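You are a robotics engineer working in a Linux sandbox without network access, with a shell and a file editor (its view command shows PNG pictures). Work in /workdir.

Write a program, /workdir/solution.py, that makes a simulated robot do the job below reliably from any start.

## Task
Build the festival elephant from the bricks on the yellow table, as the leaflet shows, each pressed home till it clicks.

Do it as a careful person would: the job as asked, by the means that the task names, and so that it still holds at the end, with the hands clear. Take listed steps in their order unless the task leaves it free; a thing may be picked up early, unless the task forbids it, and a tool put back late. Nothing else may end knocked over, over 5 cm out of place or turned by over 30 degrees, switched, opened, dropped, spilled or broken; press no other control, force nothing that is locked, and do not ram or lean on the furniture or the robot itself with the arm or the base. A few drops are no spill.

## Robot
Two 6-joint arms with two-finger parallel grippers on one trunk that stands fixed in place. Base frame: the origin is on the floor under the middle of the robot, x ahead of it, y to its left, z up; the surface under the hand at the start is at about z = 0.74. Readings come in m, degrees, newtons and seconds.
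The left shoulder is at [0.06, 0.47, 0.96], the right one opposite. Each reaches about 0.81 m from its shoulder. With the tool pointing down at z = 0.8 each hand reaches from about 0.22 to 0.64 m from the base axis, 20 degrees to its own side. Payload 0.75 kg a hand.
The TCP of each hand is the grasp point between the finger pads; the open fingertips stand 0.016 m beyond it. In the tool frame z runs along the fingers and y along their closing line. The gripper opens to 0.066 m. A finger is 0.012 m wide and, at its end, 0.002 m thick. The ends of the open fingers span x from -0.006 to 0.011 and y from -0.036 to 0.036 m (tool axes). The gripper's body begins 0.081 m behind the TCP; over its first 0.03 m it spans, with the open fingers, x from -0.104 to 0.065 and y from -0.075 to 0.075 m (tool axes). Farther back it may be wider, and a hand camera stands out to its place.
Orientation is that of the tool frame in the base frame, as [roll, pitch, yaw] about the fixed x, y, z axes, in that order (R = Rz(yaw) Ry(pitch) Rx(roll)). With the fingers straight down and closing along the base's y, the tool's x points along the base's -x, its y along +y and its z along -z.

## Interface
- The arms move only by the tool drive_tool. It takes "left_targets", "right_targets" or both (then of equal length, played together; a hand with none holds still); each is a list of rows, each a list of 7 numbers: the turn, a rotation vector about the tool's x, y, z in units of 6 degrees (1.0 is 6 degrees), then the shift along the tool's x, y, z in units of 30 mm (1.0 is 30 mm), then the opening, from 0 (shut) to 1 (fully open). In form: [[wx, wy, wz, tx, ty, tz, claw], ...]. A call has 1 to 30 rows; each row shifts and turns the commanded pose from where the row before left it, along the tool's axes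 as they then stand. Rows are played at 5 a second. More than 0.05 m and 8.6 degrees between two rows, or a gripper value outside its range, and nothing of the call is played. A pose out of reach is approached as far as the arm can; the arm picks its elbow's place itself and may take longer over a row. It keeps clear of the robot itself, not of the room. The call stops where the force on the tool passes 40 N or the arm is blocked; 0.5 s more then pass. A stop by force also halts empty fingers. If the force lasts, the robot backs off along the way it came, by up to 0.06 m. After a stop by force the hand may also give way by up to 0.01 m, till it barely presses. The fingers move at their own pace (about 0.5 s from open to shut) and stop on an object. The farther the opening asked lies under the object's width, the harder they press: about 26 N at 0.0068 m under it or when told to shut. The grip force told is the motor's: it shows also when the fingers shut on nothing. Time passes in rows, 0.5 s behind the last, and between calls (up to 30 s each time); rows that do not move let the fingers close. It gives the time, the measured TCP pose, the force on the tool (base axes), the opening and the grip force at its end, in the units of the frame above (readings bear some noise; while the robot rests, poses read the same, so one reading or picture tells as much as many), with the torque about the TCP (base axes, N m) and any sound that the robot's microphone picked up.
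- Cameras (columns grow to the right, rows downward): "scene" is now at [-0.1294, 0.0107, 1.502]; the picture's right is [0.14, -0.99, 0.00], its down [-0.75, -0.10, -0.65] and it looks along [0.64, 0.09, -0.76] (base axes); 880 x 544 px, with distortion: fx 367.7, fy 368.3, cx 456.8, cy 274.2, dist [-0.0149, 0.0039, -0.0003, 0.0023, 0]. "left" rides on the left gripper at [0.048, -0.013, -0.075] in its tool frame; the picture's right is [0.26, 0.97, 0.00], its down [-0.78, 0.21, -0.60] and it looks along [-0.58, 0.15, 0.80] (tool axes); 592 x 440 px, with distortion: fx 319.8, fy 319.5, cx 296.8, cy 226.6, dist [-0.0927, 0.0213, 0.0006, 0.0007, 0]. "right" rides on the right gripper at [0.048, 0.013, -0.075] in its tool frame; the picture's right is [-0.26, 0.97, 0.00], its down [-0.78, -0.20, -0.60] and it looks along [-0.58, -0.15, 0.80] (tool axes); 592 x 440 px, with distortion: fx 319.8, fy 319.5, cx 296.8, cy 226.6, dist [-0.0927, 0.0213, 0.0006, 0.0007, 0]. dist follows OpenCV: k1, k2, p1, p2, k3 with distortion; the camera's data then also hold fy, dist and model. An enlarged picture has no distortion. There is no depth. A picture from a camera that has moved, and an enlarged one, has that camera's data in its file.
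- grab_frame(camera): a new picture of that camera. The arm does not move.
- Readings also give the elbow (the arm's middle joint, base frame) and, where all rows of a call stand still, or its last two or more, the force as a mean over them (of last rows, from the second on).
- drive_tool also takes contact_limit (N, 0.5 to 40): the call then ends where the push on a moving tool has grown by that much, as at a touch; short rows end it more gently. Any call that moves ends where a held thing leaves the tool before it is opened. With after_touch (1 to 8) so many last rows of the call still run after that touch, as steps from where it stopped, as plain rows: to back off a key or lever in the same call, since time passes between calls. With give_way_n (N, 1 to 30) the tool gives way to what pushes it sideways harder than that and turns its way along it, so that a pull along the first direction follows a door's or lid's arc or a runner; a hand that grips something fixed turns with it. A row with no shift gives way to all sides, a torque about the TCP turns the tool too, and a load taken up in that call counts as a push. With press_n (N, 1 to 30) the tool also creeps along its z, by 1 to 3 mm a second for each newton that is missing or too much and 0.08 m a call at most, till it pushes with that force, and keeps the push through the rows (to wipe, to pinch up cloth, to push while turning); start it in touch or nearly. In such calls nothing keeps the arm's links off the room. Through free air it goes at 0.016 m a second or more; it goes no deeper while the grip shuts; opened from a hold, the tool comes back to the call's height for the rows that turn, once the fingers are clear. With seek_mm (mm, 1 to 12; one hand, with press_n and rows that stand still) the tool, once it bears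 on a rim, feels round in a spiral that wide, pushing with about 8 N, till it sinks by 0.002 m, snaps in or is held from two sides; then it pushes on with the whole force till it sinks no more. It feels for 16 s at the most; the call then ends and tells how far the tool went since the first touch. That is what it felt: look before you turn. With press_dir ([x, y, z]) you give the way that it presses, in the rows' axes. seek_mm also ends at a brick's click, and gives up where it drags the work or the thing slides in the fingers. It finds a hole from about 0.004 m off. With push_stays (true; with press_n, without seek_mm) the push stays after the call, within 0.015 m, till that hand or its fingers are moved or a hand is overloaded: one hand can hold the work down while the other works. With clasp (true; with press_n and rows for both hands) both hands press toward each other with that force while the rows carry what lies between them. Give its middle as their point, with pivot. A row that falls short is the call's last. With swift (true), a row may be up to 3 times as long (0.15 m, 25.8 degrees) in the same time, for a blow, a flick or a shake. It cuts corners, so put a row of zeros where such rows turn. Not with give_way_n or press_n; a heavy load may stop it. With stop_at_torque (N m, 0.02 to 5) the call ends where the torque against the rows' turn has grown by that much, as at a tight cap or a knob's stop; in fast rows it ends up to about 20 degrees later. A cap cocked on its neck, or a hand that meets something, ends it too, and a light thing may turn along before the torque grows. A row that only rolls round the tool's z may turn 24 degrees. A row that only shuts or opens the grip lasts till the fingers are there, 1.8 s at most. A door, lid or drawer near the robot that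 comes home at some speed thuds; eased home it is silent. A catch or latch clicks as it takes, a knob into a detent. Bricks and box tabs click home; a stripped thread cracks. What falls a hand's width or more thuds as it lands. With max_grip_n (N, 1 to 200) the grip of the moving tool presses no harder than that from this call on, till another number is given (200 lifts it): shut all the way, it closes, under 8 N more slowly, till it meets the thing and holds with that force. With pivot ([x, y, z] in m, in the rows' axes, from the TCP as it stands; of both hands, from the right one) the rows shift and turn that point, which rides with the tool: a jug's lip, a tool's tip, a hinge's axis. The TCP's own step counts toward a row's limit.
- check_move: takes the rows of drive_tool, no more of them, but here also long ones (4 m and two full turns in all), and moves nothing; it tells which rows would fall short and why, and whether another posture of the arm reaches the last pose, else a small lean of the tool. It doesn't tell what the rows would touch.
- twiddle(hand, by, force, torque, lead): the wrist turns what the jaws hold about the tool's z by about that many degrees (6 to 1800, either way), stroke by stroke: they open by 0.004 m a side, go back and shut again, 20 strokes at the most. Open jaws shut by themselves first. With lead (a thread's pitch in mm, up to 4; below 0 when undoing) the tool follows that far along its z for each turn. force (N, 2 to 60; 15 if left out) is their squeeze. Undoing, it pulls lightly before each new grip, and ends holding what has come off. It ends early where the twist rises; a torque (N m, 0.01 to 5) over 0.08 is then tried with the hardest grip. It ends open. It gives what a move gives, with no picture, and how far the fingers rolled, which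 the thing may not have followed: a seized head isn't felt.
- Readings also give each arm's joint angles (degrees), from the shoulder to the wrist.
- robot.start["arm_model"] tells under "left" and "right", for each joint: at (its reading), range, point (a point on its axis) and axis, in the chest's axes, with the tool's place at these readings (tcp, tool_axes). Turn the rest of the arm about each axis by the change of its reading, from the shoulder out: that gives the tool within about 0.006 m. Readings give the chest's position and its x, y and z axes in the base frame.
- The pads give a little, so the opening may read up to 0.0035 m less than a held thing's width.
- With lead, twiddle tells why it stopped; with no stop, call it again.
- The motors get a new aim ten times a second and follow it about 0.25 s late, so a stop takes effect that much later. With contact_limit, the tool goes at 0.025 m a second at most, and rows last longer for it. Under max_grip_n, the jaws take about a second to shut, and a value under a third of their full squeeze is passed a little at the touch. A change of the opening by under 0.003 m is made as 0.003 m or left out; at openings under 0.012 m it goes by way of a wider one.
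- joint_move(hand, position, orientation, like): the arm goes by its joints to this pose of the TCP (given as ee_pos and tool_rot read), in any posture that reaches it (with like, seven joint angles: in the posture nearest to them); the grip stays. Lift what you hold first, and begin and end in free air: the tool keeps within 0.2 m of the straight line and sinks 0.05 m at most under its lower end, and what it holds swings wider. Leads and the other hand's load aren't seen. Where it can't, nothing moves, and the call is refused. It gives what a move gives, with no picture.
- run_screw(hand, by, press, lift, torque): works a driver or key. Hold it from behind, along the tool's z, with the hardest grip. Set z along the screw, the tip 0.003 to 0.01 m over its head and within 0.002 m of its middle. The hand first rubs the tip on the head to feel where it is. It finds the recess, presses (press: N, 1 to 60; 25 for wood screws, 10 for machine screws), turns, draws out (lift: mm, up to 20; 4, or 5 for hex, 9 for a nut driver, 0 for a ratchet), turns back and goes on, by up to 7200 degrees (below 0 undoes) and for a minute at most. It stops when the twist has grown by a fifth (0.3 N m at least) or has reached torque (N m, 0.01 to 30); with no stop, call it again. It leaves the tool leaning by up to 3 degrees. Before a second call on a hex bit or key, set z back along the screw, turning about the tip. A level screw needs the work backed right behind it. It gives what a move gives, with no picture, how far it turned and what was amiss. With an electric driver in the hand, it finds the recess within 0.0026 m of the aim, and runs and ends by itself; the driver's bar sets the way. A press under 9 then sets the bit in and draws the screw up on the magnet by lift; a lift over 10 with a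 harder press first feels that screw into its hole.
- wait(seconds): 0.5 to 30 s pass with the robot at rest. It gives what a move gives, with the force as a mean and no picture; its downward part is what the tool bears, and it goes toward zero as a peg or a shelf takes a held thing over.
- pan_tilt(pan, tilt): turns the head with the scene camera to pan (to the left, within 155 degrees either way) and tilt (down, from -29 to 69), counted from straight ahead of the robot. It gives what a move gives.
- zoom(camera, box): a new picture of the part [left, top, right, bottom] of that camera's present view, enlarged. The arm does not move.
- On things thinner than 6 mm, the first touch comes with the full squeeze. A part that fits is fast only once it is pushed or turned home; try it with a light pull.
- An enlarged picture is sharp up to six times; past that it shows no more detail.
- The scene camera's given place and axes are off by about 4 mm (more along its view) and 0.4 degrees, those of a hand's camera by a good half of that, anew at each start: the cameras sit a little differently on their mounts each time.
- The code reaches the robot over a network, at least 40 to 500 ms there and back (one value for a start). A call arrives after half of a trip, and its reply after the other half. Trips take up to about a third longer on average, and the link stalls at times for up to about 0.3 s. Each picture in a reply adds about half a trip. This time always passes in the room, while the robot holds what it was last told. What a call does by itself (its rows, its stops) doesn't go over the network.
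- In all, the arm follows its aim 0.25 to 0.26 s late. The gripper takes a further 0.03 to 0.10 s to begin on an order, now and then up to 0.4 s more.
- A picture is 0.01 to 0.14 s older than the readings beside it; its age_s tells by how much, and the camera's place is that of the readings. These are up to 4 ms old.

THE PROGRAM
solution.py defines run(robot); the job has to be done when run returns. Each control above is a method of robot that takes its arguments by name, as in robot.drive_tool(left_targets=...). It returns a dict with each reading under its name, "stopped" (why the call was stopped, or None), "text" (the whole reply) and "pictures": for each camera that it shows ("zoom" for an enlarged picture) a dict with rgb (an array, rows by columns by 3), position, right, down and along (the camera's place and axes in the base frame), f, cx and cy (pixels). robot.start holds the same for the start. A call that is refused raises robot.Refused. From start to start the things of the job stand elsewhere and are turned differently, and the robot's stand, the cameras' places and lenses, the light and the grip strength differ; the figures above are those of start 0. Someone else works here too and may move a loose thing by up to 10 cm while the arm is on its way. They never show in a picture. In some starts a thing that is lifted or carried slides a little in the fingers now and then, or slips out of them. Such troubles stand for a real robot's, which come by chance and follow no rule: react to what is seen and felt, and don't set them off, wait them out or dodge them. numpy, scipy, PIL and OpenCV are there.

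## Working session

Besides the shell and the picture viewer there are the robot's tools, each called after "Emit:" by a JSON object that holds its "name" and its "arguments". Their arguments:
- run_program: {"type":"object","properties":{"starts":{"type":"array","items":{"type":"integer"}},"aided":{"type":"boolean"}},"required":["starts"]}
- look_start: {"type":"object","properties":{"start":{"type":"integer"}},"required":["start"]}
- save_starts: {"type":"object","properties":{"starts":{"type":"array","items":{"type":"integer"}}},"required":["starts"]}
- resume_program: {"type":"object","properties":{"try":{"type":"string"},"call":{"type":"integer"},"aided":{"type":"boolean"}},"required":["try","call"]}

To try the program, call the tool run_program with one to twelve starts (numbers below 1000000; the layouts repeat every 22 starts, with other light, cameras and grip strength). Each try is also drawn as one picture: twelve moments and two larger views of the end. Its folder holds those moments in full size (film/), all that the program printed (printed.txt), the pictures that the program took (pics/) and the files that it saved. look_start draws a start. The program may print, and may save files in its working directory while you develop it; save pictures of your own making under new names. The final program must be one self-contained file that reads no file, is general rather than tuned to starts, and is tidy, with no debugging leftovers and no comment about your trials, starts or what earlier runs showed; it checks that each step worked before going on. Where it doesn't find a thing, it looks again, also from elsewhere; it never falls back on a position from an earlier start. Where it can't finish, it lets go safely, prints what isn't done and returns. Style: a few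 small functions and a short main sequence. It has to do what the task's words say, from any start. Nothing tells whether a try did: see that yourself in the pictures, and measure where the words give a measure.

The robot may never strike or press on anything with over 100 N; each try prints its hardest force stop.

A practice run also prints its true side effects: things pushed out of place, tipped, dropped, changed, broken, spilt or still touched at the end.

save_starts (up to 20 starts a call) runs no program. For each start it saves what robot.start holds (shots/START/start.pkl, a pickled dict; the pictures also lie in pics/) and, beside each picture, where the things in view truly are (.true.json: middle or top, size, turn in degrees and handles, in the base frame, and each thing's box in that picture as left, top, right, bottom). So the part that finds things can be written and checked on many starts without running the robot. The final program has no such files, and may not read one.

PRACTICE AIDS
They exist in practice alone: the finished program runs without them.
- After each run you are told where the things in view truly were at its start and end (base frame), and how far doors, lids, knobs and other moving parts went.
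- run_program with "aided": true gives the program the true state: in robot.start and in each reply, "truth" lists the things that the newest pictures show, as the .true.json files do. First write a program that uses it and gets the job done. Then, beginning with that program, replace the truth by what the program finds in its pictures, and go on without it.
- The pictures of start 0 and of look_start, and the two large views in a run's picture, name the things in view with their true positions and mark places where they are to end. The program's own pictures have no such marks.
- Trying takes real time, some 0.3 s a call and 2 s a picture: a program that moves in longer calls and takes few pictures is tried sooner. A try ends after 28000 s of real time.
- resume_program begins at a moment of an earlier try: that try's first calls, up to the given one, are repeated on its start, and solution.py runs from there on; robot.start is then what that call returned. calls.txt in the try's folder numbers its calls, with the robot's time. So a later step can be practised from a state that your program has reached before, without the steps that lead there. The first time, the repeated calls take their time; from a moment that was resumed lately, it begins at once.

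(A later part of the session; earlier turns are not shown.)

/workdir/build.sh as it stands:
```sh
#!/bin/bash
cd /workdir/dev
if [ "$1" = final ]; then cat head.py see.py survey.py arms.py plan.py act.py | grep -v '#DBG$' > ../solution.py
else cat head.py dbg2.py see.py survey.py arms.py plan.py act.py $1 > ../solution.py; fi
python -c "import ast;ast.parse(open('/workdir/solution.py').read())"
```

```bash
cd /workdir; cat dev/build.sh; wc -l dev/{head,see,survey,arms,plan,act,dbg2}.py; cat dev/head.py
```

```text
  163 dev/head.py
  180 dev/see.py
  170 dev/survey.py
  176 dev/arms.py
  128 dev/plan.py
  317 dev/act.py
   15 dev/dbg2.py
 1149 total
"""Builds the festival elephant from the loose bricks on the table."""
from collections import namedtuple
from itertools import product

import cv2
import numpy as np
from numpy.linalg import inv, norm
from scipy.spatial import ConvexHull
from scipy.spatial.transform import Rotation as Rot

TABLE = 0.74
PITCH, HIGH, PLATE_H, LIP, GAP = 0.016, 0.0192, 0.0064, 0.0068, 0.0002
STUD, R_OUT, R_IN = 0.0043, 0.00465, 0.0029


# ---------------------------------------------------------------- poses

def frame(p=(0, 0, 0), R=np.eye(3)):
    T = np.eye(4)
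    T[:3, :3], T[:3, 3] = R, p
    return T


def turn(x, y, z):
    return frame(R=Rot.from_rotvec([x, y, z], degrees=True).as_matrix())


def flat(x, y, z, yaw=0.0):
    return frame((x, y, z)) @ turn(0, 0, yaw)


def raised(T, dz):
    return frame((0, 0, dz)) @ T


def carry(T, P):
    return P @ T[:3, :3].T + T[:3, 3]


def twist(T):
    return np.r_[Rot.from_matrix(T[:3, :3]).as_rotvec(), T[:3, 3]]


def untwist(v):
    return frame(v[3:], Rot.from_rotvec(v[:3]).as_matrix())


def apart(A, B):
    v = twist(inv(A) @ B)
    return norm(v[3:]), np.degrees(norm(v[:3]))


def bearing(v):
    return np.degrees(np.arctan2(v[1], v[0]))


def wrap(angle):
    return (angle + 180) % 360 - 180


def hull(points):
    return np.unique(ConvexHull(points).equations.round(6), axis=0)


def box(xs, ys, zs):
    return np.array([(x, y, z) for x in xs for y in ys for z in zs])


def hidden(eye, P, solids, margin=0.0):
    """Which of the points lie behind one of the convex solids."""
    out = np.zeros(P.shape[:-1], bool)
    for H in solids:
        start = H[:, :3] @ eye + H[:, 3] - margin
        rate = (P - eye) @ H[:, :3].T
        t = -start / np.where(abs(rate) < 1e-12, 1e-12, rate)
        out |= np.where(rate < 0, t, 0).max(-1) < np.minimum(np.where(rate >= 0, t, 1).min(-1), 1)
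    return out


# ---------------------------------------------------------------- bricks and leaflet

def circle(c, r, n):
    a = (np.arange(n) + 0.5) * 2 * np.pi / n
    d = np.c_[np.cos(a), np.sin(a), 0 * a]
    return np.c_[c + r * d, -d[:, 1], d[:, 0], 0 * a]


def segment(a, b):
    n = max(2, int(norm(b - a) / 0.0016))
    t = np.linspace(0, 1, n + 2)[1:-1, None]
    return np.c_[a + t * (b - a), np.tile((b - a) / norm(b - a), (n, 1))]


class Part:
    """A brick: its studs, its corners and points with tangents along its edges. The origin is under its middle."""

    def __init__(self, name, nx, ny, form='box', high=HIGH):
        self.name, self.colour, self.form, self.high = name, name.split()[0], form, high
        a, b = self.half = np.array([nx, ny]) * PITCH / 2 - GAP
        self.period = 360 if form == 'slope' else 90 if nx == ny else 180
        self.studs = np.array([[(i - (nx - 1) / 2) * PITCH, (j - (ny - 1) / 2) * PITCH, high + STUD]
                               for i in range(1 if form == 'slope' else nx) for j in range(ny)])
        if form == 'round':
            self.lines = np.vstack([circle((0, 0, z), a, 56) for z in (0, high)])
            self.corners = self.lines[::4, :3]
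        else:
            side = [(-a, 0), (a, 0)] + ([(a, LIP), (0, high)] if form == 'slope' else [(a, high)]) + [(-a, high)]
            u, v = (np.array([[x, y, z] for x, z in side]) for y in (-b, b))
            pairs = [*zip(u, v), *zip(u, np.roll(u, 1, 0)), *zip(v, np.roll(v, 1, 0))]
            self.lines = np.vstack([segment(*p) for p in pairs])
            self.corners = np.vstack([u, v])
        self.rings = np.vstack([circle(s, r, 12) for s in self.studs for r in (R_IN, R_OUT)])
        points = np.vstack([self.corners] + [s + box((-0.004, 0.004), (-0.004, 0.004), (0,)) for s in self.studs])
        self.envelope = points[ConvexHull(points).vertices]
        self.model = Model([(self, np.eye(4))])


class Model:
    """Parts that are joined, as the cameras see them."""

    def __init__(self, placed):
        self.placed, self.main = placed, placed[0][0]
        edges = [np.c_[carry(T, E[:, :3]), E[:, 3:] @ T[:3, :3].T] for p, T in placed for E in (p.lines, p.rings)]
        self.ring = np.concatenate([np.full(len(E), i % 2 == 1) for i, E in enumerate(edges)])
        self.owner = np.concatenate([np.full(len(E), i // 2) for i, E in enumerate(edges)])
        self.points, self.tangents = np.hsplit(np.vstack(edges), 2)
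        self.solids = [hull(carry(T, p.corners)) for p, T in placed]
        self.studs = np.vstack([carry(T, p.studs) for p, T in placed])

    def seen(self, eye):
        P = self.points
        ok = ~hidden(eye, P, self.solids, -0.0002)
        for z in np.unique(self.studs[:, 2].round(5)):
            S = self.studs[abs(self.studs[:, 2] - z) < 1e-4, :2]
            for level in (z - 0.0003, z - STUD / 2):
                i = np.flatnonzero(ok & (P[:, 2] < level) & (eye[2] > level))
                Q = P[i, :2] + (eye - P[i])[:, :2] * ((level - P[i, 2]) / (eye[2] - P[i, 2]))[:, None]
                ok[i] = (((Q[:, None] - S) ** 2).sum(-1) > (R_OUT + 0.0003) ** 2).all(1)
        return ok

    def bulk(self, T):
        return [carry(T @ S, p.envelope) for p, S in self.placed]


def slot(column, level, yaw=0):
    return flat((column - 4.5) * PITCH, 0, PLATE_H + level * HIGH, yaw)


PLATE = Part('green plate', 10, 6, high=PLATE_H)
LEG, SLOPE = Part('grey 2x2', 2, 2), Part('grey slope', 2, 2, 'slope')
Step = namedtuple('Step', 'part slot away')  # away: the free side along the plate, where a neighbour abuts
LEAFLET = [Step(LEG, slot(1.5, 0), 0),
           Step(LEG, slot(5.5, 0), 0),
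           Step(Part('grey 2x6', 6, 2), slot(3.5, 1), 0),
           Step(SLOPE, slot(8.5, 0), 0),
           Step(Part('grey 1x2', 1, 2), slot(8, 1), 0),
           Step(Part('red 2x4', 4, 2), slot(2.5, 2), 0),
           Step(Part('grey 2x4', 4, 2), slot(6.5, 2), 1),
           Step(Part('pink 2x4', 4, 2), slot(5.5, 3, 90), 0),
           Step(SLOPE, slot(7.5, 3), 1),
           Step(Part('blue 2x2', 2, 2), slot(2.5, 3), 0),
           Step(Part('orange round', 2, 2, 'round'), slot(2.5, 4), 0)]
STAGES = [Model([(PLATE, np.eye(4))] + [s[:2] for s in LEAFLET[:n]]) for n in range(len(LEAFLET) + 1)]cat: dev/build.sh: No such file or directory
```

```bash
cd /workdir; cat dev/see.py dev/survey.py
```

```text
# ---------------------------------------------------------------- fitting models to pictures

TINTS = {'table': (0.08, -0.45), 'grey': (0.0, 0.0), 'pink': (0.45, 0.2), 'red': (1.15, -0.05),
         'orange': (0.65, -0.9), 'blue': (-0.55, 0.6), 'green': (-0.8, -0.5)}
TINT = {name: i for i, name in enumerate(TINTS)}
# How far a fit may stray from its guess: three turns (radians) and three shifts (m).
ON_TABLE = np.array([0.01, 0.01, 1, 0.1, 0.1, 0.003])
LOOSE = np.array([0.07, 0.07, 1, 0.1, 0.1, 0.01])
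NEAR = np.array([0.05, 0.05, 0.05, 0.004, 0.004, 0.004])
Fit = namedtuple('Fit', 'quality pose')


def chroma(log):
    return log[..., [0, 2]] - log[..., 1:2]


def tints(log):
    return ((chroma(log)[..., None, :] - np.array(list(TINTS.values()), np.float32)) ** 2).sum(-1).argmin(-1)


class View:
    """A picture with its camera, white-balanced on the table. Blockers are solids that hide parts of it."""

    def __init__(self, pic, blockers=()):
        self.rgb, self.blockers = pic['rgb'], list(blockers)
        self.f, self.c = np.array([pic['f'], pic.get('fy', pic['f'])]), np.array([pic['cx'], pic['cy']])
        self.dist = np.array(pic.get('dist', np.zeros(5)), float)
        self.eye = np.array(pic['position'])
        self.inverse = inv(frame(self.eye, Rot.from_matrix(np.c_[pic['right'], pic['down'], pic['along']]).as_matrix()))
        self.log = cv2.GaussianBlur(np.log(self.rgb.astype(np.float32) + 25), (0, 0), 0.8)
        few = self.log[::8, ::8]
        table = few[tints(few) == TINT['table']]
        if len(table) > 200:
            self.log[..., [0, 2]] -= np.median(chroma(table), 0) - TINTS['table']

    def project(self, P):
        Q = carry(self.inverse, P)
        z = np.maximum(Q[..., 2], 1e-3)
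        x, y = np.clip(Q[..., 0] / z, -2, 2), np.clip(Q[..., 1] / z, -2, 2)
        k1, k2, p1, p2, _ = self.dist
        r = x * x + y * y
        k = 1 + k1 * r + k2 * r * r
        return np.stack([x * k + 2 * p1 * x * y + p2 * (r + 2 * x * x),
                         y * k + p1 * (r + 2 * y * y) + 2 * p2 * x * y], -1) * self.f + self.c

    def inside(self, uv, margin=3):
        return ((uv > margin) & (uv < np.array(self.rgb.shape[1::-1]) - 1 - margin)).all(-1)

    def shows(self, P, margin=3):
        return self.inside(self.project(P), margin) & ~hidden(self.eye, P, self.blockers)

    def sample(self, uv):
        uv = uv.astype(np.float32)
        return cv2.remap(self.log, uv[..., 0], uv[..., 1], cv2.INTER_LINEAR, borderMode=cv2.BORDER_REPLICATE)


def visible(view, model, T):
    return np.flatnonzero(model.seen(carry(inv(T), view.eye)) & view.shows(carry(T, model.points)))


def outline(view, model, T, i):
    P = carry(T, model.points[i])
    uv = view.project(P)
    t = view.project(P + model.tangents[i] @ T[:3, :3].T * 1e-4) - uv
    t /= norm(t, axis=1, keepdims=True) + 1e-12
    return P, uv, t, np.c_[-t[:, 1], t[:, 0]]


def quality(view, model, T, only=None):
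    """From 0 to 1: how well the picture bears out the visible edges and stud rims (of one part only, if given)."""
    i = visible(view, model, T)
    i = i if only is None else i[model.owner[i] == only]
    if len(i) < 12:
        return 0.0
    _, uv, t, n = outline(view, model, T, i)
    s = view.sample(uv[:, None] + np.stack([n, -n, t, -t], 1))
    across, along = ((s[:, 0] - s[:, 1]) ** 2).sum(1), ((s[:, 2] - s[:, 3]) ** 2).sum(1)
    support, ring = (across - along) / (across + along + 0.004), model.ring[i]
    return np.mean([support[k].sum() / (k.sum() + 5) for k in (ring, ~ring)])


def solve(view, T, P, n, off, weight, prior, sigma):
    """One robust Gauss-Newton step: the model's points P are to move by off pixels along n."""
    uv = view.project(carry(T, P))
    J = np.stack([((view.project(carry(T @ untwist(d), P)) - uv) * n).sum(1) / 1e-5 for d in np.eye(6) * 1e-5], 1)
    pull = -twist(inv(prior) @ T) / sigma ** 2
    w = weight
    for _ in range(4):
        step = np.linalg.solve(J.T * w @ J + np.diag(sigma ** -2.0), J.T * w @ off + pull)
        r = abs(off - J @ step)
        w = weight / (1 + (r / max(0.35, 1.5 * np.median(r))) ** 2) ** 2
    return T @ untwist(step)


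def refine(view, model, T, prior, sigma, reaches=(0.002, 0.0015, 0.001, 0.0007, 0.0007)):
    """Pull the model's edges onto the picture's."""
    ticks = np.linspace(-1, 1, 17)
    for k, reach in enumerate(reaches):
        if k % 2 == 0:
            i = visible(view, model, T)
        if len(i) < 12:
            break
        P, uv, _, n = outline(view, model, T, i)
        span = np.maximum(np.where(model.ring[i], 0.0007, reach) * view.f[0] / norm(P - view.eye, axis=1), 1.2)
        at = uv[:, None] + (ticks * span[:, None])[..., None] * n[:, None]
        g = norm(view.sample(at + 0.7 * n[:, None]) - view.sample(at - 0.7 * n[:, None]), axis=-1)
        peak = (g[:, 1:-1] >= g[:, :-2]) & (g[:, 1:-1] > g[:, 2:])
        j = (np.minimum(g[:, 1:-1], 0.3) * peak * (1 - 0.5 * ticks[1:-1] ** 2)).argmax(1) + 1
        r = np.arange(len(i))
        a, b, c = g[r, j - 1], g[r, j], g[r, j + 1]
        off = (ticks[j] + np.clip(0.5 * (a - c) / (a - 2 * b + c - 1e-9), -1, 1) / 8) * span
        T = solve(view, T, model.points[i], n, off, 0.5 * peak[r, j - 1] * b * b / (b * b + 0.06 ** 2), prior, sigma)
    return Fit(quality(view, model, T), T)


def plane_grid(half, res):
    ticks = np.arange(-round(half / res), round(half / res) + 1) * res
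    return np.stack(np.meshgrid(ticks, ticks, [0.0]), -1)[:, :, 0]


def stud_map(view, G, colour, res):
    """How much each point of the grid G looks like the top of a stud of this colour; zero off the peaks."""
    uv = view.project(G)
    log = view.sample(uv)
    grey = cv2.GaussianBlur(log.mean(2), (0, 0), 0.6)
    gx, gy = cv2.Sobel(grey, cv2.CV_32F, 1, 0) / 8, cv2.Sobel(grey, cv2.CV_32F, 0, 1) / 8
    scale = (view.inside(uv) / (np.hypot(gx, gy) + 0.015)).astype(np.float32)
    K = plane_grid(0.006, res)
    r = norm(K, axis=-1) + 1e-9
    inner, outer = (np.exp(-((r - x) / 0.0005) ** 2) for x in (R_IN, R_OUT))
    w = (0.65 * inner / inner.sum() - 0.35 * outer / outer.sum()) / r
    S = cv2.filter2D(gx * scale, -1, w * K[..., 0]) + cv2.filter2D(gy * scale, -1, w * K[..., 1])
    S = np.maximum(S, -0.7 * S)
    S *= (S == cv2.dilate(S, np.ones((15, 15)))) & (S > 0.42)
    allowed = [TINT[colour], TINT['grey']] + [TINT['table']] * (colour == 'grey')
    S[S > 0] *= np.isin(tints(cv2.blur(log, (15, 15))[S > 0]), allowed)
    return S


def stud_matches(S, shown, part, span, yaws, res):
    """Shifts and turns that lay the part's studs on peaks of S and none beside them, the best first."""
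    wide = (0.0015 + 0.015 * norm(part.half)) / res
    D = cv2.GaussianBlur(S, (0, 0), wide)[::2, ::2] * 2 * np.pi * wide ** 2
    studs = part.studs[:, :2]
    beside = np.vstack([studs + d for d in PITCH * np.array([(1, 0), (-1, 0), (0, 1), (0, -1)])])
    beside = np.unique(beside[norm(beside[:, None] - studs, axis=2).min(1) > 0.001].round(4), axis=0)
    n, c, found = int(span / res / 2), len(D) // 2, []
    for yaw in yaws:
        total = 0
        for image, points in (((D - 0.15) * shown, studs), (-D, beside)):
            for dx, dy in np.rint(points @ turn(0, 0, yaw)[:2, :2].T / res / 2).astype(int):
                total = total + image[c + dy - n:c + dy + n + 1, c + dx - n:c + dx + n + 1]
        best = (total == cv2.dilate(total, np.ones((9, 9)))) & (total > max(0.3, 0.6 * total.max()))
        found += [(total[a, b], (b - n) * 2 * res, (a - n) * 2 * res, yaw) for a, b in np.argwhere(best)]
    used = []
    for _, x, y, yaw in sorted(found, reverse=True):
        if not any(np.hypot(x - a, y - b) < 0.007 and abs(wrap(yaw - c)) < 30 for a, b, c in used):
            used.append((x, y, yaw))
            yield x, y, yaw


def search(view, model, guess, span, yaws, sigma, tries=4, res=0.0005):
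    """The best fit near the guess: match the studs over shifts and turns, then refine on the edges."""
    part = model.main
    G = carry(guess @ flat(0, 0, part.studs[0, 2]), plane_grid(span + norm(part.half) + PITCH, res))
    S = stud_map(view, G, part.colour, res)
    peaks, fits = view.project(G[S > 0]), [Fit(0.0, guess)]
    for _, (x, y, yaw) in zip(range(tries), stud_matches(S, view.shows(G[::2, ::2], 10), part, span, yaws, res)):
        T, prior = guess @ flat(x, y, 0, yaw), guess @ turn(0, 0, yaw)
        for gate in (0.004, 0.003, 0.002):
            uv = view.project(carry(T, part.studs))
            d = norm(uv[:, None] - peaks, axis=2)
            k = np.flatnonzero(d.min(1) < gate * view.f[0] / norm(T[:3, 3] - view.eye))
            if len(k):
                T = solve(view, T, np.repeat(part.studs[k], 2, 0), np.tile(np.eye(2), (len(k), 1)),
                          (peaks[d.argmin(1)] - uv)[k].ravel(), np.ones(2 * len(k)), prior, sigma)
        fits.append(refine(view, model, T, prior, sigma))
    return max(fits, key=lambda fit: fit.quality)


# ---------------------------------------------------------------- surveying the table

CELL, CORNER = 0.002, np.array([0.17, -0.70])
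GRID = np.stack(np.meshgrid(np.arange(0.17, 0.90, CELL), np.arange(-0.70, 0.70, CELL), [TABLE]), -1)[:, :, 0]
PLATFORM = hull(box((-0.3, 0.187), (-0.8, 0.8), (0.775, 0.832)))
RANDOM = np.random.default_rng(0)
Brick = namedtuple('Brick', 'part pose')


def disk(diameter):
    return cv2.getStructuringElement(cv2.MORPH_ELLIPSE, (int(diameter / CELL) | 1,) * 2)


def opened(mask, diameter):
    return cv2.morphologyEx(mask.astype(np.uint8), cv2.MORPH_OPEN, disk(diameter)) > 0


def grown(mask, by):
    return cv2.dilate(mask.astype(np.uint8), disk(2 * by)) > 0


def blobs(mask, least):
    """The mask's connected regions of at least this area, the largest first."""
    n, labels, stats, _ = cv2.connectedComponentsWithStats(mask.astype(np.uint8))
    area = stats[1:, 4] * CELL ** 2
    return [labels == i + 1 for i in np.argsort(-area) if area[i] >= least]


def footprint(bodies, eye=None):
    """The cells of the table under these convex bodies, or behind them as seen from the eye."""
    mask = np.zeros(GRID.shape[:2], np.uint8)
    for P in bodies:
        if eye is not None:
            P = eye + (P - eye) * (eye[2] - TABLE) / np.maximum(eye[2] - P[:, 2:], 0.01)
        cv2.fillConvexPoly(mask, cv2.convexHull(np.rint((P[:, :2] - CORNER) / CELL).astype(np.int32)), 1)
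    return mask > 0


def mosaic(tiles, res=0.0006):
    """Enlarged pictures from one place, joined to one picture that looks straight down."""
    eye = np.array(tiles[0]['position'])
    far, left = GRID[-1, -1, :2]
    pic = dict(position=eye, right=[0, -1, 0], down=[-1, 0, 0], along=[0, 0, -1], f=(eye[2] - TABLE) / res,
               cx=(left - eye[1]) / res, cy=(far - eye[0]) / res)
    size = int((left - CORNER[1]) / res), int((far - CORNER[0]) / res)

    def matrix(p):
        return np.array([[p['f'], 0, p['cx']], [0, p['f'], p['cy']], [0, 0, 1]]) @ [p['right'], p['down'], p['along']]

    rgb = np.zeros(size[::-1] + (3,), np.uint8)
    for tile in tiles:
        H = matrix(pic) @ inv(matrix(tile))
        core = np.pad(np.ones(np.array(tile['rgb'].shape[:2]) - 6, np.uint8), 3)
        cv2.copyTo(cv2.warpPerspective(tile['rgb'], H, size, flags=cv2.INTER_CUBIC),
                   cv2.warpPerspective(core, H, size, flags=cv2.INTER_NEAREST), rgb)
    return View(dict(pic, rgb=rgb), [PLATFORM])


def overview(robot):
    whole = View(robot.grab_frame(camera='scene')['pictures']['scene'])
    size = np.array(whole.rgb.shape[1::-1])
    uv = whole.project(GRID[::len(GRID) - 1, ::GRID.shape[1] - 1].reshape(-1, 3))
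    low, high = np.maximum(uv.min(0), 0), np.minimum(uv.max(0), size)
    count = np.array([4, 2])
    tile = size * min(1, ((high - low) / count / size).max() * 1.06)
    xs, ys = (np.linspace(low[i], high[i] - tile[i], count[i]) for i in (0, 1))
    return mosaic([robot.zoom(camera='scene', box=[int(v) for v in (x, y, x + tile[0], y + tile[1])])['pictures']['zoom']
                   for y in ys for x in xs])


def level(T):
    return flat(*T[:2, 3], TABLE, bearing(T[:, 0]))


def prism(cells, high, lean=0.0):
    P = cv2.convexHull(cells[:, :2].astype(np.float32))[:, 0]
    return hull(np.vstack([np.c_[P + (z * lean, 0), np.full(len(P), TABLE + z)] for z in (0, high)]))


class Survey:
    """What one view shows on the table: the plate with its bricks, the loose bricks and what else stands there."""

    def __init__(self, view, built, sigma=ON_TABLE):
        self.view, self.built, self.sigma, self.stage, self.doubt = view, built, sigma, STAGES[built], 0
        log = cv2.GaussianBlur(view.sample(view.project(GRID)), (3, 3), 0.6)
        self.tint, self.shown = tints(log), view.shows(GRID) & (GRID[..., 0] < 0.86)
        hue = chroma(np.log(np.maximum(np.exp(log) - 23, 1)))
        yellow = self.shown & (self.tint == TINT['table'])
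        hue -= np.median(hue[yellow], 0) if yellow.any() else 0
        self.bare = opened(self.shown & (abs(hue - (0, -0.1)) < (0.15, 0.2)).all(-1), 0.006)
        self.tint[yellow] = TINT['grey']
        self.plate = self.find_plate()
        work = [] if self.plate is None else self.stage.bulk(self.plate)
        rest = ~self.bare & ~grown(footprint(work, view.eye), 0.003)
        self.large = rest & grown(opened(rest | (GRID[..., 0] > 0.86), 0.08), 0.014)
        things = self.shown & ~self.bare & ~self.large & (self.tint != TINT['green'])
        self.bricks, self.unknown = self.find_bricks(things & ~grown(footprint(work[1:], view.eye), 0.003))

    def find_plate(self):
        fits = [Fit(0.45, None)]
        for blob in blobs(grown(opened(self.tint == TINT['green'], 0.006), 0.02), 0.006)[:3]:
            (x, y), _, angle = cv2.minAreaRect(GRID[blob][:, :2].astype(np.float32))
            yaws = [a + b for a in range(-16, 17, 2) for b in range(0, 360 if self.built else 180, 90)]
            fits.append(search(self.view, self.stage, flat(x, y, TABLE, angle), 0.035, yaws, self.sigma, 6))
            if fits[-1].quality > 0.7:
                break
        best = max(fits, key=lambda fit: fit.quality)
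        self.plate_quality = best.quality  #DBG
        return None if best.pose is None else level(best.pose)

    def explain(self, blob):
        """The upright brick that accounts best for the blob, with the cells that it covers."""
        cells = GRID[blob]
        middle = (cells.min(0) + cells.max(0)) / 2
        middle += (self.view.eye - middle) * 0.012 / (self.view.eye[2] - TABLE)
        span = np.clip(np.ptp(cells, axis=0).max() / 2 - 0.005, 0.02, 0.1)
        share = np.bincount(self.tint[blob], minlength=len(TINTS)) / blob.sum()
        options = []
        for part in {step.part.name: step.part for step in LEAFLET[self.built:]}.values():
            if share[TINT[part.colour]] > 0.15 and 0.3 * 4 * part.half.prod() < blob.sum() * CELL ** 2:
                fit = search(self.view, part.model, flat(*middle[:2], TABLE), span, range(0, part.period, 5), self.sigma, 2)
                cover = footprint(part.model.bulk(fit.pose), self.view.eye) & self.shown
                filled, shared = (cover & ~self.bare).sum() / (cover.sum() + 1), (cover & blob).sum()
                if fit.quality > 0.45 and filled > 0.65 and shared > 0.4 * cover.sum():
                    options.append((fit.quality + filled + shared / blob.sum(), Brick(part, level(fit.pose)), cover))
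                    DEBUG.append((part.name, round(fit.quality, 2), round(filled, 2), round(options[-1][0], 2), fit.pose[:2, 3].round(3)))  #DBG
        return max(options, key=lambda option: option[0])[1:] if options else (None, blob)

    def find_bricks(self, things):
        bricks, unknown = [], []
        while found := blobs(things := opened(things, 0.01), 0.0003):
            brick, cover = self.explain(found[0])
            bricks += [brick] if brick else []
            unknown += [] if brick else [cover]
            things &= ~grown(cover, 0.002)
        return bricks, unknown

    def whim(self):
        """A random cost, so that after setbacks other ways are tried."""
        return RANDOM.uniform(0, 0.4 * self.doubt)

    def summit(self, margin):
        return max(P[:, 2].max() for P in self.stage.bulk(self.plate) + [np.array([[0, 0, TABLE + HIGH + STUD]])]) + margin

    def obstacles(self, but=None):
        """Convex solids for all that a hand has to keep clear of. The leaflet leans back."""
        bodies = [P for b in self.bricks if b is not but for P in b.part.model.bulk(b.pose)]
        bodies += self.stage.bulk(self.plate)[but is self:]
        standing = blobs(self.large & self.shown & (GRID[..., 0] > 0.5), 0.001)
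        return Solids([PLATFORM] + [hull(P) for P in bodies] + [prism(GRID[b], 0.035) for b in self.unknown]
                      + [prism(GRID[b], 0.3, 0.18) for b in standing])

    def spacing(self, but=None, avoid=False):
        """For each cell, how far it is from anything but bare table."""
        free = self.bare.copy()
        if but is not None:
            free |= grown(footprint(but.part.model.bulk(but.pose), self.view.eye), 0.004) & self.shown
        free &= ~footprint([P for b in self.bricks if b is not but for P in b.part.model.bulk(b.pose)]) & ~np.array(avoid)
        return cv2.distanceTransform(np.pad(free, 1).astype(np.uint8), cv2.DIST_L2, 5)[1:-1, 1:-1] * CELL


class Solids:
    def __init__(self, hulls):
        self.planes, self.first = np.vstack(hulls), np.cumsum([0] + [len(H) for H in hulls[:-1]])

    def distance(self, P):
        return np.maximum.reduceat(P @ self.planes[:, :3].T + self.planes[:, 3], self.first, axis=1).min(1)
DEBUG=[]  #DBG
```

```bash
cd /workdir; cat dev/arms.py dev/plan.py
```

```text
# ---------------------------------------------------------------- arms

DOWN = frame(R=np.diag([-1.0, 1.0, -1.0]))
OPEN = 0.066
JOINTS, SIX = [0, 1, 3, 4, 5, 6], np.arange(6)
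# Degrees by which each joint comes to rest above its command, after turning down and after turning up.
LAG = np.array([[0.12, 1.9, 0.9, 0.2, 0.1, 0.2], [-0.12, 0.25, 0.0, -0.2, -0.1, -0.2]])
STIFFNESS = np.array([1.05, 4.6, 4.0, 0.7, 1.7, 0.7])  # N m per degree


class Setback(Exception):
    """A step has not worked; the table has to be looked over again."""


class Chain:
    """The kinematics of one arm, in degrees and in the base frame."""

    def __init__(self, start, hand):
        m = start['arm_model'][hand]
        chest = frame(start['chest position'], np.array(start['chest axes']).T)
        self.at, self.range = np.array(m['at'])[JOINTS], np.array(m['range'])[JOINTS]
        self.points = carry(chest, np.array(m['point'])[JOINTS])
        self.axes = np.array(m['axis'])[JOINTS] @ chest[:3, :3].T
        self.axes /= norm(self.axes, axis=1, keepdims=True)
        self.tool = chest @ frame(m['tcp'], Rot.from_matrix(np.array(m['tool_axes']).T).as_matrix())
        self.shoulder, self.wrist = self.points[1], carry(inv(self.tool), self.points[4])

    def links(self, q):
        T = [np.eye(4)]
        for p, R in zip(self.points, Rot.from_rotvec(self.axes * np.radians(q - self.at)[:, None]).as_matrix()):
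            T.append(T[-1] @ frame(p - R @ p, R))
        return np.array(T[1:])

    def forward(self, q):
        return self.links(q)[-1] @ self.tool

    def jacobian(self, q):
        """The tool's turn and shift for a radian of each joint."""
        L = self.links(q)
        axes = np.einsum('nij,nj->ni', L[:, :3, :3], self.axes)
        points = np.einsum('nij,nj->ni', L[:, :3, :3], self.points) + L[:, :3, 3]
        return np.c_[axes, np.cross(axes, (L[-1] @ self.tool)[:3, 3] - points)].T

    def stretch(self, T):
        return norm(carry(T, self.wrist) - self.shoulder)

    def joints(self, T, q=None):
        """The joint angles for the pose, or for one as near to it as the arm's length allows."""
        out = carry(T, self.wrist) - self.shoulder
        T = frame(out * min(0, 0.595 / norm(out) - 1)) @ T
        if q is None:
            q = np.array([-bearing(out), 25, 60, 0, 70, wrap(bearing(T[:, 1]) - 90 - bearing(out))])
        for _ in range(30):
            A = self.forward(q)
            error = np.r_[Rot.from_matrix(T[:3, :3] @ A[:3, :3].T).as_rotvec(), (T - A)[:3, 3]]
            step = np.degrees(np.linalg.lstsq(self.jacobian(q), error, rcond=1e-3)[0])
            q = q + step * min(1, 20 / (abs(step).max() + 1e-9))
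            if abs(step).max() < 1e-3:
                break
        return np.r_[q[:5], wrap(q[5])]

    def reaches(self, T, stretch=0.572):
        if not 0.2 < self.stretch(T) < stretch:
            return False
        q = self.joints(T)
        return (abs(q - self.range.mean(1)) < np.ptp(self.range, axis=1) / 2 - (5, 2, 5, 100, 5, 15)).all() and q[4] > 15


def finger_solids(tool, width):
    return [hull(carry(tool, np.vstack([box((-0.008, 0.008), (width / 2 - 0.001, width / 2 + 0.004), (0.018,)),
                                        box((-0.024, 0.024), (width / 2 - 0.001, width / 2 + 0.036), (-0.062,))]) * (1, s, 1)))
            for s in (-1, 1)]


def clearance(tool, width, solids):
    """How far the hand stays from the solids and its body from the table, less an allowance for its wobble."""
    fingers = np.vstack([box(np.array([-1, 0, 1]) * (0.006 + 0.018 * t), np.array([-1, 1]) * (width / 2 + 0.002 + 0.021 * t),
                             (0.018 - 0.068 * t,)) for t in np.linspace(0, 1.3, 12)])
    body = np.vstack([box((-0.025, 0.025), np.linspace(-0.076, 0.076, 7), (-0.077, -0.1)),
                      box((0.04, 0.062), (-0.025, 0, 0.025), (-0.06, -0.08)),
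                      box((-0.108, -0.085, -0.06), (-0.022, 0, 0.022), (-0.087, -0.11))])
    P = np.vstack([fingers, body])
    return min((solids.distance(carry(tool, P)) - 0.06 * norm(P, axis=1)).min(), carry(tool, body)[:, 2].min() - TABLE - 0.02)


class Arm:
    def __init__(self, robot, hand):
        self.robot, self.hand, self.chain = robot, hand, Chain(robot.start, hand)
        self.opening, self.lag, self.clicks = OPEN, LAG.copy(), 0
        self.read(robot.start)
        self.aim = self.q

    def read(self, reply):
        h = self.hand
        self.reply = reply  #DBG
        self.pose = frame(reply[h + '_ee_pos'], Rot.from_euler('xyz', reply[h + '_tool_rot'], degrees=True).as_matrix())
        self.q = self.chain.joints(self.pose, np.array(reply[h + '_joint angles'])[JOINTS])
        self.width, self.force = reply[h + '_width'], np.array(reply[h + '_force'])
        self.clicks += 'click' in str(reply.get('heard'))
        if reply['stopped']:
            self.aim = self.q
            raise Setback(f"the {h} hand was stopped: {reply['stopped']}")

    def drive(self, rows, **how):
        rows = [[float(v) for v in row] + [float(self.opening / OPEN)] for row in rows]
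        self.read(self.robot.drive_tool(**{self.hand + '_targets': rows}, **how))

    def command(self, q):
        T = self.chain.forward(q)
        reply = self.robot.joint_move(hand=self.hand, position=T[:3, 3].tolist(), like=np.insert(q, 2, 0).tolist(),
                                      orientation=Rot.from_matrix(T[:3, :3]).as_euler('xyz', degrees=True).tolist())
        self.aim = q
        self.read(reply)

    def step(self, goal, gain=0.0):
        """A short move to these joint angles. Each joint is led by its lag, which is learned with this gain."""
        moves, way = abs(goal - self.q) > 0.04, (goal > self.q).astype(int)
        self.command(np.where(moves, goal - self.lag[way, SIX], self.aim))
        self.lag[way, SIX] += gain * moves * np.clip(self.q - goal, -0.7, 0.7)

    def move(self, T):
        self.step(self.chain.joints(T, self.q))

    def approach(self, T, back, gain):
        """Come to the pose from one that is shifted by back, with every joint turning, which repeats most closely."""
        goal = self.chain.joints(T, self.q)
        off = self.chain.joints(frame(back) @ T, goal) - goal
        off = np.where(abs(off) > 0.02, np.sign(off), -1) * np.maximum(abs(off), (0.35, 0.4, 0.4, 0.5, 0.4, 0.5))
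        self.command(goal + off - self.lag[(off > 0).astype(int), SIX])
        self.step(goal, gain)

    def path(self, a, b):
        """Joint angles from a to b, bent so that the tool's height changes evenly."""
        A, B = self.chain.forward(a), self.chain.forward(b)
        n = int(max(apart(A, B)[0] / 0.025, abs(b - a).max() / 6, apart(A, B)[1] / 6)) + 1
        for t in np.arange(1, n + 1) / n:
            q = a + t * (b - a)
            T = self.chain.forward(q)
            yield self.chain.joints(raised(T, A[2, 3] + t * (B - A)[2, 3] - T[2, 3]), q)

    def glide(self, *poses):
        """A long move through these poses."""
        rows, q, aim = [], self.q, self.aim
        for T in poses:
            for goal in self.path(q, self.chain.joints(T)):
                ahead = np.where(abs(goal - q) > 0.04, goal - LAG[(goal > q).astype(int), SIX], aim)
                shift, angle = apart(self.chain.forward(aim), self.chain.forward(ahead))
                n = int(max(shift / 0.046, angle / 8)) + 1
                steps = [self.chain.forward(aim + (ahead - aim) * i / n) for i in range(n + 1)]
                rows += [twist(inv(A) @ B) / np.repeat([np.radians(6), 0.03], 3) for A, B in zip(steps, steps[1:])]
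                q, aim = goal, ahead
        for i in range(0, len(rows), 30):
            self.drive(rows[i:i + 30])
        self.aim = aim

    def cross(self, T, height):
        """Rise to this height of the tool, go over to the pose and come down on it."""
        self.glide(*[raised(P, max(0, height - P[2, 3])) for P in (self.pose, T)], T)

    def grip(self, opening):
        self.opening = min(opening, OPEN)
        self.drive([np.zeros(6)] * 2)

    def park(self):
        q = self.chain.joints(flat(0.30, self.chain.shoulder[1], 1.05) @ DOWN)
        if abs(q - self.q).max() > 5:
            if self.pose[2, 3] < 0.92:
                self.glide(raised(self.pose, 0.94 - self.pose[2, 3]))
            self.command(q)

    def look(self):
        reply = self.robot.grab_frame(camera=self.hand)
        self.clicks += 'click' in str(reply.get('heard'))
        return View(reply['pictures'][self.hand], finger_solids(self.pose, self.width))


# ---------------------------------------------------------------- planning

Grasp = namedtuple('Grasp', 'cost arm hold width')  # hold: the tool's pose in the brick's frame
TILTS = (0, 10, -10, 20, -20, 30, -30, -37, -43)
SPARE = 0.016  # by which the fingers stand wider than a brick as they come down


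def pinch(x, yaw, tilt):
    """The tool's pose on a brick, with the fingertips at its walls, tilted about their closing line."""
    return flat(x, 0, 0.0115 + 0.004 * abs(np.sin(np.radians(tilt))), yaw) @ DOWN @ turn(0, tilt, 0) @ flat(0, 0, -0.012)


def backed(T, by):
    return T @ flat(0, 0, -by)


def grasps(table, brick, arms, tilts, shifts=(0,)):
    """The ways in which the brick can be taken, the easiest first."""
    part, solids, found = brick.part, table.obstacles(brick), []
    for yaw in (0, 180) + (90, 270) * int(part.half[0] < 0.02 and part.form != 'slope'):
        width = 2 * part.half[int(yaw % 180 == 0)]
        for arm, tilt, x in product(arms, tilts, [x for x in shifts if abs(x) < part.half[0] - 0.007 or x == 0]):
            hold = pinch(x, yaw, tilt)
            T = brick.pose @ hold
            if arm.chain.reaches(T):
                room = min(clearance(T, width + SPARE, solids), clearance(backed(T, 0.06), OPEN, solids))
                cost = abs(tilt) / 40 + abs(x) / 0.03 + 100 * max(0, 0.012 - room) + (width < 0.02) / 2
                cost += abs(arm.chain.joints(T)[5]) / 400 + table.whim()
                found += [Grasp(cost, arm, hold, width)] * int(room > 0)
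    return sorted(found, key=lambda grasp: grasp.cost)


def direct_way(table, step, arms):
    """A brick, a grasp and a pose on the plate with which the step is done in one carry; None if there is none."""
    ways = []
    for brick in (b for b in table.bricks if b.part is step.part):
        for grasp, yaw in product(grasps(table, brick, arms, [0]), range(0, 360, step.part.period)):
            goal = step.slot @ turn(0, 0, yaw)
            T = table.plate @ goal @ grasp.hold
            if abs((table.plate @ step.slot)[:3, 1] @ T[:3, 1]) > 0.9 and grasp.arm.chain.reaches(T, 0.568):
                ways.append((grasp.cost + abs(grasp.arm.chain.joints(T)[5]) / 200, brick, grasp, goal))
    return min(ways, key=lambda way: way[0])[1:] if ways else None


def span(arm, P):
    return norm(P[..., :2] - arm.chain.shoulder[:2], axis=-1)


def relay_way(table, brick, arms, merit, avoid=False):
    """A grasp and a free place to lay the brick. Merit rates points of the table; it is infinite where they won't do."""
    spacing, solids = table.spacing(brick, avoid), table.obstacles(brick)
    points, room = GRID[::8, ::8].reshape(-1, 3), spacing[::8, ::8].ravel()
    away = norm(points - brick.pose[:3, 3], axis=1)
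    cost = merit(points) + away + 20 * np.maximum(0, norm(brick.part.half) + 0.035 - room)
    usable = np.isfinite(cost) & (room > brick.part.half.min() + 0.02) & (points[:, 0] > 0.265) & (away > 0.02)
    rim, ways = brick.part.lines[::4, :3], []
    for grasp in grasps(table, brick, arms, TILTS, (0, 0.016, -0.016))[:24]:
        near = np.flatnonzero(usable & (span(grasp.arm, points) < 0.57 + 0.2 * norm(grasp.hold[:2, 2])))
        for i, yaw in product(near[np.argsort(cost[near])][:150], (0, 30, -30, 60, -60, 90, -90)):
            heading = bearing(points[i] - grasp.arm.chain.shoulder) + yaw
            place = flat(*points[i], heading - bearing(-grasp.hold[:, 0]) + 180 * (grasp.hold[2, 0] > 0.05))
            T, cells = place @ grasp.hold, np.rint((carry(place, rim)[:, :2] - CORNER) / CELL).astype(int)
            if (grasp.arm.chain.stretch(T) < 0.572 and spacing[cells[:, 1] % len(spacing), cells[:, 0]].min() > 0.022
                    and clearance(T, grasp.width + SPARE, solids) > 0.01 and grasp.arm.chain.reaches(T)):
                ways.append((grasp.cost + cost[i], grasp, place))
                break
    return min(ways, key=lambda way: way[0])[1:] if ways else None


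def sweep(bodies, shift):
    """The cells that these bodies pass over as they slide, with a margin."""
    return grown(footprint([np.vstack([P, P + shift]) for P in bodies]), 0.018)


def in_the_way(table, lane, but=None):
    return [b for b in table.bricks if b is not but and (footprint(b.part.model.bulk(b.pose)) & lane).any()]


def handy(points, arm, other, slack=0.0):
    """Whether a plate there suits this arm and leaves room for the other to pass bricks over."""
    return (abs(span(arm, points) - 0.405) < 0.045 + slack) & (span(other, points) > 0.74 - slack) & (points[..., 0] > 0.34 - slack)


def plate_ways(table, arms):
    """Arms and shifts that would bring the plate to a handy place, the least work first."""
    here, bodies, ways = table.plate[:3, 3], table.stage.bulk(table.plate)[:1], []
    points = GRID[::10, ::10].reshape(-1, 3)
    for arm, other in (arms, arms[::-1]):
        passes = sum(span(arm, b.pose[:3, 3]) > 0.57 for b in table.bricks)
        shifts = points[handy(points, arm, other)] - here
        for shift in shifts[np.argsort(norm(shifts, axis=1))][:70]:
            lane = sweep(bodies, shift)
            if not (footprint([bodies[0] + shift]) & table.large).any() and not any((lane & u).any() for u in table.unknown):
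                ways.append((norm(shift) + 0.06 * len(in_the_way(table, lane)) + 0.03 * passes, arm, shift, lane))
    return [way[1:] for way in sorted(ways, key=lambda way: way[0])]


def plate_touch(table, arm, shift):
    """The tool's pose on the plate, in the plate's frame, with both open fingertips on it; None if there is none."""
    solids, ways = table.obstacles(table), []
    for x, y, yaw, tilt in product((0, 0.04, -0.04), (0, 0.036, -0.036), range(0, 360, 15), (0, -12, -24, -34, -42)):
        hold = flat(x, y, PLATE_H, yaw) @ DOWN @ turn(0, tilt, 0) @ flat(0, 0, -0.018)
        T = table.plate @ hold
        if ((abs(carry(hold, box((0,), (-0.034, 0.034), (0.018,)))[:, :2]) < PLATE.half - 0.005).all()
                and arm.chain.stretch(T) < 0.56 and clearance(T, OPEN, solids) > 0.003):
            ways.append((np.hypot(x, y) / 0.02 - tilt / 30 + abs(wrap(bearing(-T[:, 0]) - bearing(T[:3, 3] - arm.chain.shoulder))) / 90, hold))
    holds = (hold for _, hold in sorted(ways, key=lambda way: way[0]))
    return next((h for h in holds if all(arm.chain.reaches(frame(s) @ table.plate @ h) for s in (0 * shift, shift))), None)


def rake_way(table, brick, arms):
    """For a brick that can't be taken where it lies: an arm, the tool's pose behind it and the shift to draw it by."""
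    solids, ways = table.obstacles(brick), []
    for arm, yaw, tilt in product(arms, range(0, 360, 90), (-25, -35, -42)):
        depth, breadth = brick.part.half[::1 if yaw % 180 == 0 else -1]
        hold = turn(0, 0, yaw) @ flat(depth + 0.03, 0, 0.008) @ DOWN @ turn(0, tilt, 0) @ flat(0, 0, -0.018)
        T, pull = brick.pose @ hold, -(brick.pose @ turn(0, 0, yaw))[:3, 0]
        if arm.chain.reaches(T, 0.58) and clearance(T, 1.2 * breadth, solids) > 0:
            for length in (0.04, 0.07, 0.1, 0.14):
                end = brick.pose[:3, 3] + length * pull
                if span(arm, end) < 0.56 and end[0] > 0.26:
                    lane = sweep(brick.part.model.bulk(brick.pose), length * pull)
                    if not (lane & footprint(table.stage.bulk(table.plate))).any():
                        cost = length - tilt / 400 + 0.06 * len(in_the_way(table, lane, brick)) + table.whim() / 10
                        ways.append((cost, arm, hold, 1.2 * breadth, (length + 0.02) * pull, lane))
    return min(ways, key=lambda way: way[0])[1:] if ways else None
```

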